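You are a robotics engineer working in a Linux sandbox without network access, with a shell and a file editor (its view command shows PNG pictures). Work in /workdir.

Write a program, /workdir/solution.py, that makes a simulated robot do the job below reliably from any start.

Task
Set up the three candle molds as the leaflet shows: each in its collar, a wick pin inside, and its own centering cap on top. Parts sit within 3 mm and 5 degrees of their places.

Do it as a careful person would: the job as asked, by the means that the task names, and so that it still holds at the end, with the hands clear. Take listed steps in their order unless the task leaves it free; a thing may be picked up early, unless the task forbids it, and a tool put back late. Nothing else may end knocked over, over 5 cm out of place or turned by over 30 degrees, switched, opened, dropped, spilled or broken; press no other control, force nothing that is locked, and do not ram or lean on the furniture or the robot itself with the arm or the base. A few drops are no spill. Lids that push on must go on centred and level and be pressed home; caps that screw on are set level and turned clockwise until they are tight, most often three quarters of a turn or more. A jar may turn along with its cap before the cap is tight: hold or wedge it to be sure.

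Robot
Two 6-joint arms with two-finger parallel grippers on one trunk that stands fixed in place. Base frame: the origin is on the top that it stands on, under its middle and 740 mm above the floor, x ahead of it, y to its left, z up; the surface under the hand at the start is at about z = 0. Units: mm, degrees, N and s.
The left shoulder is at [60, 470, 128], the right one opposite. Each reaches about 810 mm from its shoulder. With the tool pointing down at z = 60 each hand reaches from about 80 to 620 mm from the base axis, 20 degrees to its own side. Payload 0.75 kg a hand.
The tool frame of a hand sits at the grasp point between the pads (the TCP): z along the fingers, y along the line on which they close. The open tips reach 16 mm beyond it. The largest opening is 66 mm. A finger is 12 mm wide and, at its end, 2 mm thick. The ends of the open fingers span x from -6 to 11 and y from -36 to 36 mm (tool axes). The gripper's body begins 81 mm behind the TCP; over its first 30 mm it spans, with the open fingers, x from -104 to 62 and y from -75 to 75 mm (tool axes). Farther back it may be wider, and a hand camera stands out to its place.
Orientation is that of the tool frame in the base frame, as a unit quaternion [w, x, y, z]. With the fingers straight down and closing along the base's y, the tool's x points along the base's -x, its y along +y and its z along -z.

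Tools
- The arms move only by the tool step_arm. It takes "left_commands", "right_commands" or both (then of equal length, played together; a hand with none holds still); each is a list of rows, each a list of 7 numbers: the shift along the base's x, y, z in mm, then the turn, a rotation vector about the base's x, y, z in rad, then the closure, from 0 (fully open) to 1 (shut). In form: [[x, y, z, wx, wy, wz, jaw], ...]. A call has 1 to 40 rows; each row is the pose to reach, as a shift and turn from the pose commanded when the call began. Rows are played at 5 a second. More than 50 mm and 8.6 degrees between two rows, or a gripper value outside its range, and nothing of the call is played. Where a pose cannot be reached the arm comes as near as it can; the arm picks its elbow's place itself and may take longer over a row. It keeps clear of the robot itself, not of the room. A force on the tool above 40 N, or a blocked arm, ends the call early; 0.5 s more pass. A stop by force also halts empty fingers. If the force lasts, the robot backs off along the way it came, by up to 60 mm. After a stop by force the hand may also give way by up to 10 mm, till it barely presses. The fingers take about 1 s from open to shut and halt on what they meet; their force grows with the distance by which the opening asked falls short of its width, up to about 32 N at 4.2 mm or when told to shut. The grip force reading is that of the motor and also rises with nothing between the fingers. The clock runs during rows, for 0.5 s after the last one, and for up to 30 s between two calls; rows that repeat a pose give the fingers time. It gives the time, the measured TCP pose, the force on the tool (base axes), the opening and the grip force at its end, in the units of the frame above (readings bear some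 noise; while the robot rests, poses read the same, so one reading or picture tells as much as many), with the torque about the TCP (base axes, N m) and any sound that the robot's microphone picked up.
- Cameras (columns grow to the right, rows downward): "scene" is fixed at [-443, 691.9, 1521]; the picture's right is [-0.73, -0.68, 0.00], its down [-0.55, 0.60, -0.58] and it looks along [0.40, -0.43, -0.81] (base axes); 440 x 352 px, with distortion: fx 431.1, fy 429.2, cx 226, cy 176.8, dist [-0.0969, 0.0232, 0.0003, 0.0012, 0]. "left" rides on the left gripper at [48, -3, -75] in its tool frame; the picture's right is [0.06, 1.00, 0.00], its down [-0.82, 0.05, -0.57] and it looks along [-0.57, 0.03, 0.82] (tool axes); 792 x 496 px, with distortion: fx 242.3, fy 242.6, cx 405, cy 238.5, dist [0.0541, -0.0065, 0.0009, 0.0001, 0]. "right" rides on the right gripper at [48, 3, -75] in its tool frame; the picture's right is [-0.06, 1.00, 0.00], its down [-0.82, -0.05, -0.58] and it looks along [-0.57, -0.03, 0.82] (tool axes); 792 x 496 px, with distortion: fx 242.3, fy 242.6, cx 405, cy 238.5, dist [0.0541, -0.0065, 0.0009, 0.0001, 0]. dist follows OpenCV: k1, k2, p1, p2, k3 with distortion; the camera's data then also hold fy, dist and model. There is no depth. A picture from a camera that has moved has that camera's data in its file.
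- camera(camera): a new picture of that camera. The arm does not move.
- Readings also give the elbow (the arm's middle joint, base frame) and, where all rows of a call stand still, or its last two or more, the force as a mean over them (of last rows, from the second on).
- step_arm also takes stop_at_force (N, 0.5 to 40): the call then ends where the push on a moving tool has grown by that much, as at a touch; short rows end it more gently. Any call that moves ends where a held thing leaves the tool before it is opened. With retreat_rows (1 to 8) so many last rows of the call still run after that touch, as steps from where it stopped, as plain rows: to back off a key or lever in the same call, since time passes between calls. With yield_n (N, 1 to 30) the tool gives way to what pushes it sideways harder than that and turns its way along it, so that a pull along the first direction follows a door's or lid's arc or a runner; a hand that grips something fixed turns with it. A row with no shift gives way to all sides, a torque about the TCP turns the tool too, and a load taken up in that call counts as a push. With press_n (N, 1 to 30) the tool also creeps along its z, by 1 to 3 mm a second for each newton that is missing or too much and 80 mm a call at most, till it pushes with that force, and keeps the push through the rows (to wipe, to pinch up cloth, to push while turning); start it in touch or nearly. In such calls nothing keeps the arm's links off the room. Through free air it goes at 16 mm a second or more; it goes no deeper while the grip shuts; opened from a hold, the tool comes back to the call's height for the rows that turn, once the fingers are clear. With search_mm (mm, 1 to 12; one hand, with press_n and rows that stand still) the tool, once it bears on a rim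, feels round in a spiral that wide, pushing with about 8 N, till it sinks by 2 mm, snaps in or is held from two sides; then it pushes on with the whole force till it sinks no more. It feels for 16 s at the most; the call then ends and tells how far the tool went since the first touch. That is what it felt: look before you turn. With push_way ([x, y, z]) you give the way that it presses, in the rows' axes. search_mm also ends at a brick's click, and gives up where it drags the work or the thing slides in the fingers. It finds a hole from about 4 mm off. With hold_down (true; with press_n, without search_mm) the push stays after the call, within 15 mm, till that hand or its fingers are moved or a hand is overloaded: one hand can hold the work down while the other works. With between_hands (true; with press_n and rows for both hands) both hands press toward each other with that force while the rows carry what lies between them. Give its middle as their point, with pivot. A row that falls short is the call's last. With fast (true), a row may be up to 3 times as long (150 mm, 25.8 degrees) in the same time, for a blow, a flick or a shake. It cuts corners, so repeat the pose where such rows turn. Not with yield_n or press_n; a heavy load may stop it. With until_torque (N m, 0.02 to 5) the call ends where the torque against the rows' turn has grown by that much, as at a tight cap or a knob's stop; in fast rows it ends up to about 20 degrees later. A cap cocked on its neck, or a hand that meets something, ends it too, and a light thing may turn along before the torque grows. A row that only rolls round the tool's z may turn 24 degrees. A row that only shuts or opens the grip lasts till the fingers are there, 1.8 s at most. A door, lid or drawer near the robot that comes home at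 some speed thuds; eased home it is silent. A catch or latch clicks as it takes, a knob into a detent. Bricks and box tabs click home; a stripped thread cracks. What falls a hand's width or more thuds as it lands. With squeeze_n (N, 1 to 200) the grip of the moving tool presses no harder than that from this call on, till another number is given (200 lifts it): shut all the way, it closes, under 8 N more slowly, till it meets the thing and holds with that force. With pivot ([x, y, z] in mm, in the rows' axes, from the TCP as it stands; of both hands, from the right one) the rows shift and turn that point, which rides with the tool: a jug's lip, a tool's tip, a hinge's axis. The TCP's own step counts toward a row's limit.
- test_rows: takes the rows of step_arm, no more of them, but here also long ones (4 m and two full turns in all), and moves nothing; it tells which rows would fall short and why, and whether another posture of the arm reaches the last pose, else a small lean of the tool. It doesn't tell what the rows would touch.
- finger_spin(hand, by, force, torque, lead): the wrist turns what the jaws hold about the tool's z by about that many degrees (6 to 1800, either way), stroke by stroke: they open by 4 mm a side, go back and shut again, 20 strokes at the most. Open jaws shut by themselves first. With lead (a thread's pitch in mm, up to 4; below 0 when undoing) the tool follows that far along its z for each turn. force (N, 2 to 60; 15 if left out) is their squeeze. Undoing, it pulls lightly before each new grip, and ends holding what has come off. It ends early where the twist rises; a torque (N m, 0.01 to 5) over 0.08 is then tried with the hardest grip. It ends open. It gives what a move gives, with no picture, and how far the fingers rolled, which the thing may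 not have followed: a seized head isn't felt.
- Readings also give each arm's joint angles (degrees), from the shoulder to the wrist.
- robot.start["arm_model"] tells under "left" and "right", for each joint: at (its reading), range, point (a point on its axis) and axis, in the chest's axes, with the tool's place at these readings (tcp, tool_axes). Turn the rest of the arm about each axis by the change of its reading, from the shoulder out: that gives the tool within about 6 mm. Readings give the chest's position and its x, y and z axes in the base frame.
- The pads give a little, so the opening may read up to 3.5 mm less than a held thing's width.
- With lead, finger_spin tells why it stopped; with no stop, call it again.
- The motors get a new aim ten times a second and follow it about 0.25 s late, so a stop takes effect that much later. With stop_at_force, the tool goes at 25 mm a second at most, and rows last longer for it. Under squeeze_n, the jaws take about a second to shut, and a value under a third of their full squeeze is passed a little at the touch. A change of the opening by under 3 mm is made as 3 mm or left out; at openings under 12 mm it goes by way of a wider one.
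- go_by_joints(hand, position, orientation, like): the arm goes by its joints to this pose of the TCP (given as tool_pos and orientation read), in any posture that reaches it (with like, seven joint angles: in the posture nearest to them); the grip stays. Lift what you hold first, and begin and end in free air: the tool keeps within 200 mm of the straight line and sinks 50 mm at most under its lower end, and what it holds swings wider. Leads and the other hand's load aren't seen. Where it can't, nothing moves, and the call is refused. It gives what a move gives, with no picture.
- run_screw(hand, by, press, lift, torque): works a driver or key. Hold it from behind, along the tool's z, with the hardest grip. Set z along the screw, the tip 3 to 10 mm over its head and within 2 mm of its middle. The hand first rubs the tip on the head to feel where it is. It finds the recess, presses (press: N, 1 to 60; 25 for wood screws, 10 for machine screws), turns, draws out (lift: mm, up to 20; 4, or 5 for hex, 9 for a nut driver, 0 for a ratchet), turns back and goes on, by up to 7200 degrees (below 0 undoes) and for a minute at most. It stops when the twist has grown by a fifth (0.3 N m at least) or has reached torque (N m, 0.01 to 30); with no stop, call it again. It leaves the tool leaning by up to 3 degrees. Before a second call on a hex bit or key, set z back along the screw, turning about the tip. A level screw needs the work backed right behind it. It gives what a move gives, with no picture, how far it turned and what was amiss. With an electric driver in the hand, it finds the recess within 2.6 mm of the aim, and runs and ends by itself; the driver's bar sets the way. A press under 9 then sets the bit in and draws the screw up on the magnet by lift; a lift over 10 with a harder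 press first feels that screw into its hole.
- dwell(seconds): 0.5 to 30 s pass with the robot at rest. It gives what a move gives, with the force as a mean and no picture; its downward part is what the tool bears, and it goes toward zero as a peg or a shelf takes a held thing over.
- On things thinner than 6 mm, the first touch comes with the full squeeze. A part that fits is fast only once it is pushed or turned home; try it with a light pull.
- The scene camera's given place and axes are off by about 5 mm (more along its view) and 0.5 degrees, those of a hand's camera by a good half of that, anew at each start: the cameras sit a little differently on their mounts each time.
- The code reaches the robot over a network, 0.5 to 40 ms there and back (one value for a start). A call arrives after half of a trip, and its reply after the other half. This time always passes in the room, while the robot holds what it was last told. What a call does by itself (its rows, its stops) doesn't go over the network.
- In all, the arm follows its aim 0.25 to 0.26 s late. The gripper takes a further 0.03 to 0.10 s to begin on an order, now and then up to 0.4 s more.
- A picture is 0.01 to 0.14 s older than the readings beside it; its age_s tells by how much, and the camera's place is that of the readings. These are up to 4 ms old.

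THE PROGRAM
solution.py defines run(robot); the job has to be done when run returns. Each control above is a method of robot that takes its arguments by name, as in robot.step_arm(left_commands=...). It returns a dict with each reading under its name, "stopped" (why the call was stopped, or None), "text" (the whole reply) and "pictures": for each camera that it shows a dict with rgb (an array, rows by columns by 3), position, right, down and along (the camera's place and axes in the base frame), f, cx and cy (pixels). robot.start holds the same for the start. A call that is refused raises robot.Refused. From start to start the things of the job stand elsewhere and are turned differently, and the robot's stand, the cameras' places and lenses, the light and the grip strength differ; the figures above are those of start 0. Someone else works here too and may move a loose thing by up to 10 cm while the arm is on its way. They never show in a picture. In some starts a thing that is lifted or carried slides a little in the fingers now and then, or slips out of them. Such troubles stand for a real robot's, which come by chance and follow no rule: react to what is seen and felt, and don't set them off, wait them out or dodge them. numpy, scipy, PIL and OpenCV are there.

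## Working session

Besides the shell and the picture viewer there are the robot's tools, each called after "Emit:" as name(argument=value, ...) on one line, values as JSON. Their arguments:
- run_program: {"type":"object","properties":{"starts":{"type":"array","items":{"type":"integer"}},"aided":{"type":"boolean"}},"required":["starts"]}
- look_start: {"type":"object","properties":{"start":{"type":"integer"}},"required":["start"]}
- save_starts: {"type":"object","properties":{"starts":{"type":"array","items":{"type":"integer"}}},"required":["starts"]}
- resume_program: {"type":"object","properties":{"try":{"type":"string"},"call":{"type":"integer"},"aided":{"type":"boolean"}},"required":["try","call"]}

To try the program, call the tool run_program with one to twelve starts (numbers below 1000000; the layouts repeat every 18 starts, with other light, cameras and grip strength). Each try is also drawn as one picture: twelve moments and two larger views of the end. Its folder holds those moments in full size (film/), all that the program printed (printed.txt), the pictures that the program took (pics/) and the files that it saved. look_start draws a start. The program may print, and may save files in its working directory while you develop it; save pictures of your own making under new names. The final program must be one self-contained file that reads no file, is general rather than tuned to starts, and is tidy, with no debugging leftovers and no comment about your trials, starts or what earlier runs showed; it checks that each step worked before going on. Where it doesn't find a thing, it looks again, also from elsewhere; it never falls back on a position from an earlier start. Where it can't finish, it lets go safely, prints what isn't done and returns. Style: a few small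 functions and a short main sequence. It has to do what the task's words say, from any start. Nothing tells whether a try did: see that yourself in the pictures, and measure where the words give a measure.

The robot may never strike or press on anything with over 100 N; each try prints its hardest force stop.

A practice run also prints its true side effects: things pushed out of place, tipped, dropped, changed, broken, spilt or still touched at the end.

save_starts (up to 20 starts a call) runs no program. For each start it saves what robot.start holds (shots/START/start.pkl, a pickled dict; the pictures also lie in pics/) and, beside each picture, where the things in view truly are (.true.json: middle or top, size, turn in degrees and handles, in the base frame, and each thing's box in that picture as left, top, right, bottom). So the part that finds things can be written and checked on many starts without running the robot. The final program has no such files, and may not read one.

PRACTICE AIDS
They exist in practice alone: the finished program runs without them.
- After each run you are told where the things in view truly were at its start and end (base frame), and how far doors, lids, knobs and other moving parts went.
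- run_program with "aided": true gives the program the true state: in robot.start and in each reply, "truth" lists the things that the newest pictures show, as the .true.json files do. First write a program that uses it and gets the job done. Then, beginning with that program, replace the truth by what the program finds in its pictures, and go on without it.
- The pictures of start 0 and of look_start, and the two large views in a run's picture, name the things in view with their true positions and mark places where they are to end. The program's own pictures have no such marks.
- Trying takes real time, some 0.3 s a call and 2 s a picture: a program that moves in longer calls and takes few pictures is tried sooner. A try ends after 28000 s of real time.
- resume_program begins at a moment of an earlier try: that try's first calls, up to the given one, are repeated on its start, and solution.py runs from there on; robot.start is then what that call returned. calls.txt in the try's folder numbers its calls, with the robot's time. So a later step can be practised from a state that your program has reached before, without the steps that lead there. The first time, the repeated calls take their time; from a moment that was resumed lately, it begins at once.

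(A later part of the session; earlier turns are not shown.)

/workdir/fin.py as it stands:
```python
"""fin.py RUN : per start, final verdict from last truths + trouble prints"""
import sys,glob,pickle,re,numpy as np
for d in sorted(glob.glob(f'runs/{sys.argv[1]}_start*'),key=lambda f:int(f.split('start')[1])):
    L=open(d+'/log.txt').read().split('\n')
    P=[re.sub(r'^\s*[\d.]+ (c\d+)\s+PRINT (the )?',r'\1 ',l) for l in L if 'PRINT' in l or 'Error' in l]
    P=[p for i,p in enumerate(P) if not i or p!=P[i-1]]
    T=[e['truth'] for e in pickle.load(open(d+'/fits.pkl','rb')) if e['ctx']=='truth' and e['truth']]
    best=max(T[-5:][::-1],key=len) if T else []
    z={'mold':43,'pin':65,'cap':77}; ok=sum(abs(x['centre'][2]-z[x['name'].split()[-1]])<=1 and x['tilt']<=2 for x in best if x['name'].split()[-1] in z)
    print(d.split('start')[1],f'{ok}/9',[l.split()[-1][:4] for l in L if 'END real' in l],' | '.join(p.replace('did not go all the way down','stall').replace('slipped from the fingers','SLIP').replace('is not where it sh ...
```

Emit:
run_program(starts=[125,126,136,137,138,139,140,141,142,143,144,145], aided=true)

```text
start 125: the program ran to its end; ended at 590 s after 372 calls; force stops 0; side effects: none; picture: runs/038_start125/film.png
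truly, at the start (base frame, mm): pouring plate middle [248.0, -99.0, 11.0], turned -86.0 degrees; round mold middle [292.0, -333.0, 33.0], turned -65.0 degrees; wick pin middle [402.0, -166.0, 51.0], turned 47.0 degrees; round centering cap middle [147.0, 153.0, 8.0], turned -95.0 degrees; square mold middle [400.0, -408.0, 33.0], turned 92.0 degrees; wick pin middle [319.0, 192.0, 51.0], turned 76.0 degrees; square centering cap middle [240.0, 184.0, 8.0], turned -28.0 degrees; hexagon mold middle [431.0, -81.0, 33.0], turned 170.0 degrees; wick pin middle [119.0, -192.0, 51.0], turned 175.0 degrees; hexagon centering cap middle [116.0, 279.0, 8.0], turned -140.0 degrees; leaflet middle [627.0, -123.0, 133.0], turned -82.0 degrees
truly, at the end (base frame, mm): pouring plate middle [248.0, -99.0, 11.0], turned -86.0 degrees; round mold middle [240.0, 1.0, 43.0], turned -74.0 degrees; wick pin middle [248.0, -99.0, 65.0], turned 97.0 degrees; round centering cap middle [240.0, 1.0, 77.0], turned -70.0 degrees; square mold middle [248.0, -99.0, 43.0], turned 94.0 degrees; wick pin middle [240.0, 1.0, 65.0], turned 20.0 degrees; square centering cap middle [248.0, -99.0, 77.0], turned -86.0 degrees; hexagon mold middle [256.0, -198.0, 43.0], turned 154.0 degrees; wick pin middle [256.0, -198.0, 65.0], turned -150.0 degrees; hexagon centering cap middle [256.0, -198.0, 77.0], turned -86.0 degrees

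start 126: the program ran to its end; ended at 572 s after 351 calls; force stops 0; side effects: none; picture: runs/038_start126/film.png
truly, at the start (base frame, mm): pouring plate middle [245.0, -71.0, 11.0], turned 69.0 degrees; round mold middle [465.0, -242.0, 33.0], turned 82.0 degrees; wick pin middle [407.0, 372.0, 51.0], turned 5.0 degrees; round centering cap middle [481.0, 235.0, 8.0], turned 58.0 degrees; square mold middle [121.0, -277.0, 33.0], turned 176.0 degrees; wick pin middle [453.0, -106.0, 51.0], turned 159.0 degrees; square centering cap middle [473.0, 38.0, 8.0], turned -9.0 degrees; hexagon mold middle [348.0, -363.0, 33.0], turned 68.0 degrees; wick pin middle [321.0, -460.0, 51.0], turned 102.0 degrees; hexagon centering cap middle [207.0, 287.0, 8.0], turned -151.0 degrees; leaflet middle [678.0, -87.0, 133.0], turned -87.0 degrees
truly, at the end (base frame, mm): pouring plate middle [245.0, -71.0, 11.0], turned 69.0 degrees; round mold middle [209.0, -164.0, 43.0], turned 44.0 degrees; wick pin middle [282.0, 23.0, 65.0], turned -58.0 degrees; round centering cap middle [209.0, -164.0, 77.0], turned 9.0 degrees; square mold middle [246.0, -71.0, 43.0], turned 69.0 degrees; wick pin middle [246.0, -72.0, 65.0], turned -179.0 degrees; square centering cap middle [246.0, -71.0, 77.0], turned -111.0 degrees; hexagon mold middle [282.0, 23.0, 43.0], turned 69.0 degrees; wick pin middle [209.0, -165.0, 65.0], turned 157.0 degrees; hexagon centering cap middle [282.0, 22.0, 77.0], turned -171.0 degrees

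start 136: the program ran to its end; ended at 653 s after 392 calls; force stops 0; side effects: none; picture: runs/038_start136/film.png
truly, at the start (base frame, mm): pouring plate middle [184.0, 71.0, 11.0], turned 66.0 degrees; round mold middle [354.0, -391.0, 33.0], turned 154.0 degrees; wick pin middle [183.0, 313.0, 51.0], turned 37.0 degrees; round centering cap middle [408.0, -68.0, 8.0], turned -137.0 degrees; square mold middle [222.0, -366.0, 33.0], turned -162.0 degrees; wick pin middle [206.0, -191.0, 51.0], turned 125.0 degrees; square centering cap middle [454.0, 191.0, 8.0], turned 162.0 degrees; hexagon mold middle [412.0, -165.0, 33.0], turned -128.0 degrees; wick pin middle [432.0, -294.0, 51.0], turned 157.0 degrees; hexagon centering cap middle [343.0, 305.0, 8.0], turned -131.0 degrees; leaflet middle [668.0, 6.0, 133.0], turned -92.0 degrees
truly, at the end (base frame, mm): pouring plate middle [184.0, 71.0, 11.0], turned 66.0 degrees; round mold middle [143.0, -20.0, 43.0], turned 133.0 degrees; wick pin middle [184.0, 72.0, 65.0], turned -33.0 degrees; round centering cap middle [143.0, -21.0, 77.0], turned -114.0 degrees; square mold middle [184.0, 72.0, 43.0], turned -25.0 degrees; square centering cap middle [184.0, 72.0, 77.0], turned 65.0 degrees; hexagon mold middle [225.0, 163.0, 43.0], turned -114.0 degrees; wick pin middle [225.0, 163.0, 65.0], turned -136.0 degrees; hexagon centering cap middle [225.0, 163.0, 77.0], turned -175.0 degrees

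start 137: the program ran to its end; ended at 628 s after 364 calls; force stops 0; side effects: none; picture: runs/038_start137/film.png
truly, at the start (base frame, mm): pouring plate middle [148.0, -159.0, 11.0], turned -160.0 degrees; round mold middle [267.0, -573.0, 33.0], turned 2.0 degrees; wick pin middle [202.0, 25.0, 51.0], turned -138.0 degrees; round centering cap middle [407.0, 39.0, 8.0], turned 127.0 degrees; square mold middle [312.0, -434.0, 33.0], turned -131.0 degrees; wick pin middle [421.0, 160.0, 51.0], turned 126.0 degrees; square centering cap middle [275.0, 236.0, 8.0], turned -82.0 degrees; hexagon mold middle [397.0, -359.0, 33.0], turned 58.0 degrees; wick pin middle [350.0, -255.0, 51.0], turned 107.0 degrees; hexagon centering cap middle [175.0, 158.0, 8.0], turned 28.0 degrees; leaflet middle [636.0, -238.0, 133.0], turned -88.0 degrees
truly, at the end (base frame, mm): pouring plate middle [148.0, -159.0, 11.0], turned -160.0 degrees; round mold middle [242.0, -124.0, 43.0], turned 125.0 degrees; wick pin middle [242.0, -124.0, 65.0], turned -177.0 degrees; round centering cap middle [242.0, -125.0, 77.0], turned 123.0 degrees; square mold middle [148.0, -159.0, 43.0], turned -70.0 degrees; square centering cap middle [148.0, -159.0, 77.0], turned -160.0 degrees; hexagon mold middle [54.0, -193.0, 43.0], turned 140.0 degrees; wick pin middle [148.0, -160.0, 65.0], turned 110.0 degrees; hexagon centering cap middle [54.0, -193.0, 77.0], turned -40.0 degrees

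start 138: the program ran to its end; ended at 560 s after 328 calls; force stops 0; side effects: none; picture: runs/038_start138/film.png
truly, at the start (base frame, mm): pouring plate middle [247.0, 60.0, 11.0], turned -171.0 degrees; round mold middle [75.0, -157.0, 33.0], turned 51.0 degrees; wick pin middle [299.0, 477.0, 51.0], turned 25.0 degrees; round centering cap middle [308.0, 348.0, 8.0], turned 3.0 degrees; square mold middle [294.0, -60.0, 33.0], turned -173.0 degrees; wick pin middle [284.0, 256.0, 51.0], turned -59.0 degrees; square centering cap middle [68.0, 201.0, 8.0], turned -48.0 degrees; hexagon mold middle [189.0, -100.0, 33.0], turned 30.0 degrees; wick pin middle [214.0, -270.0, 51.0], turned -21.0 degrees; hexagon centering cap middle [184.0, 359.0, 8.0], turned 177.0 degrees; leaflet middle [561.0, 97.0, 133.0], turned -98.0 degrees
truly, at the end (base frame, mm): pouring plate middle [246.0, 60.0, 11.0], turned -171.0 degrees; round mold middle [345.0, 75.0, 43.0], turned 66.0 degrees; wick pin middle [246.0, 61.0, 65.0], turned -57.0 degrees; round centering cap middle [345.0, 76.0, 77.0], turned 23.0 degrees; square mold middle [246.0, 60.0, 43.0], turned -171.0 degrees; wick pin middle [345.0, 76.0, 65.0], turned -20.0 degrees; square centering cap middle [246.0, 61.0, 77.0], turned -82.0 degrees; hexagon mold middle [148.0, 45.0, 43.0], turned -51.0 degrees; wick pin middle [148.0, 45.0, 65.0], turned -44.0 degrees; hexagon centering cap middle [148.0, 45.0, 77.0], turned -111.0 degrees

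start 139: the program ran to its end; ended at 622 s after 391 calls; force stops 0; side effects: none; picture: runs/038_start139/film.png
truly, at the start (base frame, mm): pouring plate middle [289.0, -43.0, 11.0], turned -87.0 degrees; round mold middle [149.0, -251.0, 33.0], turned 101.0 degrees; wick pin middle [295.0, 398.0, 51.0], turned -54.0 degrees; round centering cap middle [443.0, 202.0, 8.0], turned 94.0 degrees; square mold middle [148.0, -41.0, 33.0], turned 108.0 degrees; wick pin middle [178.0, 102.0, 51.0], turned 23.0 degrees; square centering cap middle [335.0, 182.0, 8.0], turned -57.0 degrees; hexagon mold middle [427.0, -224.0, 33.0], turned -18.0 degrees; wick pin middle [192.0, -410.0, 51.0], turned 150.0 degrees; hexagon centering cap middle [201.0, 259.0, 8.0], turned -16.0 degrees; leaflet middle [650.0, 22.0, 133.0], turned -73.0 degrees
truly, at the end (base frame, mm): pouring plate middle [289.0, -43.0, 11.0], turned -87.0 degrees; round mold middle [284.0, 57.0, 43.0], turned 90.0 degrees; round centering cap middle [284.0, 57.0, 77.0], turned 33.0 degrees; square mold middle [289.0, -43.0, 43.0], turned 3.0 degrees; wick pin middle [295.0, -143.0, 65.0], turned 43.0 degrees; square centering cap middle [289.0, -44.0, 77.0], turned -87.0 degrees; hexagon mold middle [295.0, -143.0, 43.0], turned -27.0 degrees; hexagon centering cap middle [295.0, -143.0, 77.0], turned -27.0 degrees

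start 140: the program ran to its end; ended at 557 s after 332 calls; force stops 0; side effects: none; picture: runs/038_start140/film.png
truly, at the start (base frame, mm): pouring plate middle [244.0, -69.0, 11.0], turned 96.0 degrees; round mold middle [249.0, -499.0, 33.0], turned -79.0 degrees; wick pin middle [493.0, 115.0, 51.0], turned 2.0 degrees; round centering cap middle [130.0, 328.0, 8.0], turned 130.0 degrees; square mold middle [66.0, -153.0, 33.0], turned -107.0 degrees; wick pin middle [401.0, -79.0, 51.0], turned 165.0 degrees; square centering cap middle [349.0, 188.0, 8.0], turned -82.0 degrees; hexagon mold middle [271.0, -278.0, 33.0], turned -180.0 degrees; wick pin middle [57.0, -272.0, 51.0], turned -92.0 degrees; hexagon centering cap middle [154.0, 223.0, 8.0], turned 80.0 degrees; leaflet middle [615.0, -185.0, 133.0], turned -101.0 degrees
truly, at the end (base frame, mm): pouring plate middle [244.0, -69.0, 11.0], turned 96.0 degrees; round mold middle [254.0, -168.0, 43.0], turned -44.0 degrees; wick pin middle [233.0, 31.0, 65.0], turned -50.0 degrees; round centering cap middle [254.0, -168.0, 77.0], turned -54.0 degrees; square mold middle [243.0, -68.0, 43.0], turned -174.0 degrees; wick pin middle [254.0, -169.0, 65.0], turned -130.0 degrees; square centering cap middle [244.0, -69.0, 77.0], turned -84.0 degrees; hexagon mold middle [233.0, 31.0, 43.0], turned 156.0 degrees; wick pin middle [243.0, -69.0, 65.0], turned -88.0 degrees; hexagon centering cap middle [233.0, 31.0, 77.0], turned 36.0 degrees

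start 141: the program ran to its end; ended at 684 s after 389 calls; force stops 0; side effects: none; picture: runs/038_start141/film.png
truly, at the start (base frame, mm): pouring plate middle [254.0, 63.0, 11.0], turned -83.0 degrees; round mold middle [445.0, -208.0, 33.0], turned 64.0 degrees; wick pin middle [471.0, 251.0, 51.0], turned 65.0 degrees; round centering cap middle [494.0, 373.0, 8.0], turned 55.0 degrees; square mold middle [133.0, -290.0, 33.0], turned 55.0 degrees; wick pin middle [294.0, 336.0, 51.0], turned -37.0 degrees; square centering cap middle [199.0, 322.0, 8.0], turned 32.0 degrees; hexagon mold middle [393.0, -39.0, 33.0], turned -106.0 degrees; wick pin middle [217.0, -274.0, 51.0], turned -175.0 degrees; hexagon centering cap middle [337.0, 435.0, 8.0], turned 133.0 degrees; leaflet middle [663.0, 16.0, 133.0], turned -97.0 degrees
truly, at the end (base frame, mm): pouring plate middle [254.0, 63.0, 11.0], turned -83.0 degrees; round mold middle [243.0, 163.0, 43.0], turned 173.0 degrees; wick pin middle [254.0, 63.0, 65.0], turned 86.0 degrees; round centering cap middle [243.0, 162.0, 77.0], turned 81.0 degrees; square mold middle [254.0, 63.0, 43.0], turned 97.0 degrees; wick pin middle [242.0, 163.0, 65.0], turned 0.0 degrees; square centering cap middle [254.0, 62.0, 77.0], turned 97.0 degrees; hexagon mold middle [265.0, -36.0, 43.0], turned -143.0 degrees; hexagon centering cap middle [266.0, -37.0, 77.0], turned 36.0 degrees

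start 142: the program ran to its end; ended at 651 s after 378 calls; force stops 0; side effects: none; picture: runs/038_start142/film.png
truly, at the start (base frame, mm): pouring plate middle [250.0, 121.0, 11.0], turned 84.0 degrees; round mold middle [243.0, -143.0, 33.0], turned 17.0 degrees; wick pin middle [460.0, 362.0, 51.0], turned -171.0 degrees; round centering cap middle [443.0, 232.0, 8.0], turned 44.0 degrees; square mold middle [209.0, -309.0, 33.0], turned -42.0 degrees; wick pin middle [288.0, 346.0, 51.0], turned 19.0 degrees; square centering cap middle [456.0, 137.0, 8.0], turned -92.0 degrees; hexagon mold middle [323.0, -266.0, 33.0], turned -86.0 degrees; wick pin middle [467.0, -282.0, 51.0], turned 118.0 degrees; hexagon centering cap middle [92.0, 323.0, 8.0], turned 29.0 degrees; leaflet middle [674.0, -43.0, 133.0], turned -98.0 degrees
truly, at the end (base frame, mm): pouring plate middle [250.0, 121.0, 11.0], turned 84.0 degrees; round mold middle [239.0, 22.0, 43.0], turned -29.0 degrees; wick pin middle [249.0, 120.0, 65.0], turned 180.0 degrees; round centering cap middle [239.0, 22.0, 77.0], turned -22.0 degrees; square mold middle [249.0, 120.0, 43.0], turned -6.0 degrees; square centering cap middle [249.0, 120.0, 77.0], turned -96.0 degrees; hexagon mold middle [260.0, 221.0, 43.0], turned -96.0 degrees; wick pin middle [260.0, 221.0, 65.0], turned -160.0 degrees; hexagon centering cap middle [260.0, 220.0, 77.0], turned 24.0 degrees

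start 143: the program ran to its end; ended at 515 s after 316 calls; force stops 0; side effects: none; picture: runs/038_start143/film.png
truly, at the start (base frame, mm): pouring plate middle [248.0, -99.0, 11.0], turned -86.0 degrees; round mold middle [292.0, -333.0, 33.0], turned -65.0 degrees; wick pin middle [402.0, -166.0, 51.0], turned 47.0 degrees; round centering cap middle [147.0, 153.0, 8.0], turned -95.0 degrees; square mold middle [400.0, -408.0, 33.0], turned 92.0 degrees; wick pin middle [319.0, 192.0, 51.0], turned 76.0 degrees; square centering cap middle [240.0, 184.0, 8.0], turned -28.0 degrees; hexagon mold middle [431.0, -81.0, 33.0], turned 170.0 degrees; wick pin middle [119.0, -192.0, 51.0], turned 175.0 degrees; hexagon centering cap middle [116.0, 279.0, 8.0], turned -140.0 degrees
truly, at the end (base frame, mm): pouring plate middle [248.0, -99.0, 11.0], turned -86.0 degrees; round mold middle [240.0, 1.0, 43.0], turned -74.0 degrees; round centering cap middle [240.0, 1.0, 77.0], turned -70.0 degrees; square mold middle [248.0, -99.0, 43.0], turned 94.0 degrees; wick pin middle [241.0, 1.0, 65.0], turned 20.0 degrees; square centering cap middle [248.0, -99.0, 77.0], turned -86.0 degrees; hexagon mold middle [255.0, -198.0, 43.0], turned 154.0 degrees; wick pin middle [255.0, -198.0, 65.0], turned -150.0 degrees; hexagon centering cap middle [255.0, -198.0, 77.0], turned -146.0 degrees

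start 144: the program ran to its end; ended at 582 s after 339 calls; force stops 0; side effects: none; picture: runs/038_start144/film.png
truly, at the start (base frame, mm): pouring plate middle [245.0, -71.0, 11.0], turned 69.0 degrees; round mold middle [465.0, -242.0, 33.0], turned 82.0 degrees; wick pin middle [407.0, 372.0, 51.0], turned 5.0 degrees; round centering cap middle [481.0, 235.0, 8.0], turned 58.0 degrees; square mold middle [121.0, -277.0, 33.0], turned 176.0 degrees; wick pin middle [453.0, -106.0, 51.0], turned 159.0 degrees; square centering cap middle [473.0, 38.0, 8.0], turned -9.0 degrees; hexagon mold middle [348.0, -363.0, 33.0], turned 68.0 degrees; wick pin middle [321.0, -460.0, 51.0], turned 102.0 degrees; hexagon centering cap middle [207.0, 287.0, 8.0], turned -151.0 degrees; leaflet middle [678.0, -87.0, 133.0], turned -87.0 degrees
truly, at the end (base frame, mm): pouring plate middle [245.0, -71.0, 11.0], turned 69.0 degrees; round mold middle [209.0, -165.0, 43.0], turned 46.0 degrees; wick pin middle [282.0, 23.0, 65.0], turned -18.0 degrees; round centering cap middle [209.0, -165.0, 77.0], turned 13.0 degrees; square mold middle [245.0, -71.0, 43.0], turned 69.0 degrees; wick pin middle [246.0, -72.0, 65.0], turned 180.0 degrees; square centering cap middle [246.0, -71.0, 77.0], turned -111.0 degrees; hexagon mold middle [282.0, 23.0, 43.0], turned 129.0 degrees; wick pin middle [210.0, -165.0, 65.0], turned 159.0 degrees; hexagon centering cap middle [282.0, 23.0, 77.0], turned 129.0 degrees

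start 145: the program ran to its end; ended at 614 s after 385 calls; force stops 0; side effects: none; picture: runs/038_start145/film.png
truly, at the start (base frame, mm): pouring plate middle [240.0, -35.0, 11.0], turned -99.0 degrees; round mold middle [433.0, -184.0, 33.0], turned -48.0 degrees; wick pin middle [410.0, -3.0, 51.0], turned -151.0 degrees; round centering cap middle [301.0, 190.0, 8.0], turned -90.0 degrees; square mold middle [286.0, -274.0, 33.0], turned -5.0 degrees; wick pin middle [113.0, 351.0, 51.0], turned -124.0 degrees; square centering cap middle [190.0, 214.0, 8.0], turned -108.0 degrees; hexagon mold middle [397.0, -91.0, 33.0], turned 144.0 degrees; wick pin middle [119.0, 85.0, 51.0], turned 92.0 degrees; hexagon centering cap middle [424.0, 162.0, 8.0], turned -9.0 degrees; leaflet middle [620.0, -107.0, 133.0], turned -100.0 degrees
truly, at the end (base frame, mm): pouring plate middle [238.0, -37.0, 11.0], turned -99.0 degrees; round mold middle [253.0, 62.0, 43.0], turned -82.0 degrees; round centering cap middle [254.0, 62.0, 77.0], turned -143.0 degrees; square mold middle [239.0, -37.0, 43.0], turned -9.0 degrees; square centering cap middle [239.0, -37.0, 77.0], turned 171.0 degrees; hexagon mold middle [223.0, -135.0, 43.0], turned 141.0 degrees; hexagon centering cap middle [222.0, -135.0, 77.0], turned 21.0 degrees
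```

```bash
cd /workdir && python3 fin.py 038 && wc -l src/*.py
```

```text
125 9/9 ['715.'] c299 square cap does not sit right | c372 DONE
126 9/9 ['728.'] c317 hexagon cap stall | c351 DONE
136 9/9 ['784.'] c97 square mold stall | c219 pin did not go in | c318 square cap GONE | c392 DONE
137 9/9 ['769.'] c364 DONE
138 9/9 ['696.'] c47 round mold GONE | c328 DONE
139 9/9 ['751.'] c188 pin did not go in | c268 round cap does not sit right | c313 square cap does not sit right | c391 DONE
140 9/9 ['716.'] c332 DONE
141 9/9 ['811.'] c178 pin does not sit right | c330 hexagon cap does not sit right | c389 DONE
142 9/9 ['812.'] c299 square cap GONE | c378 DONE
143 9/9 ['659.'] c316 DONE
144 9/9 ['735.'] c339 DONE
145 9/9 ['778.'] c68 round mold stall | c271 round cap does not sit right | c385 DONE
  237 src/a_base.py
  325 src/b_vision.py
  227 src/c_arm.py
  141 src/d_plan.py
  536 src/e_job.py
 1466 total
```

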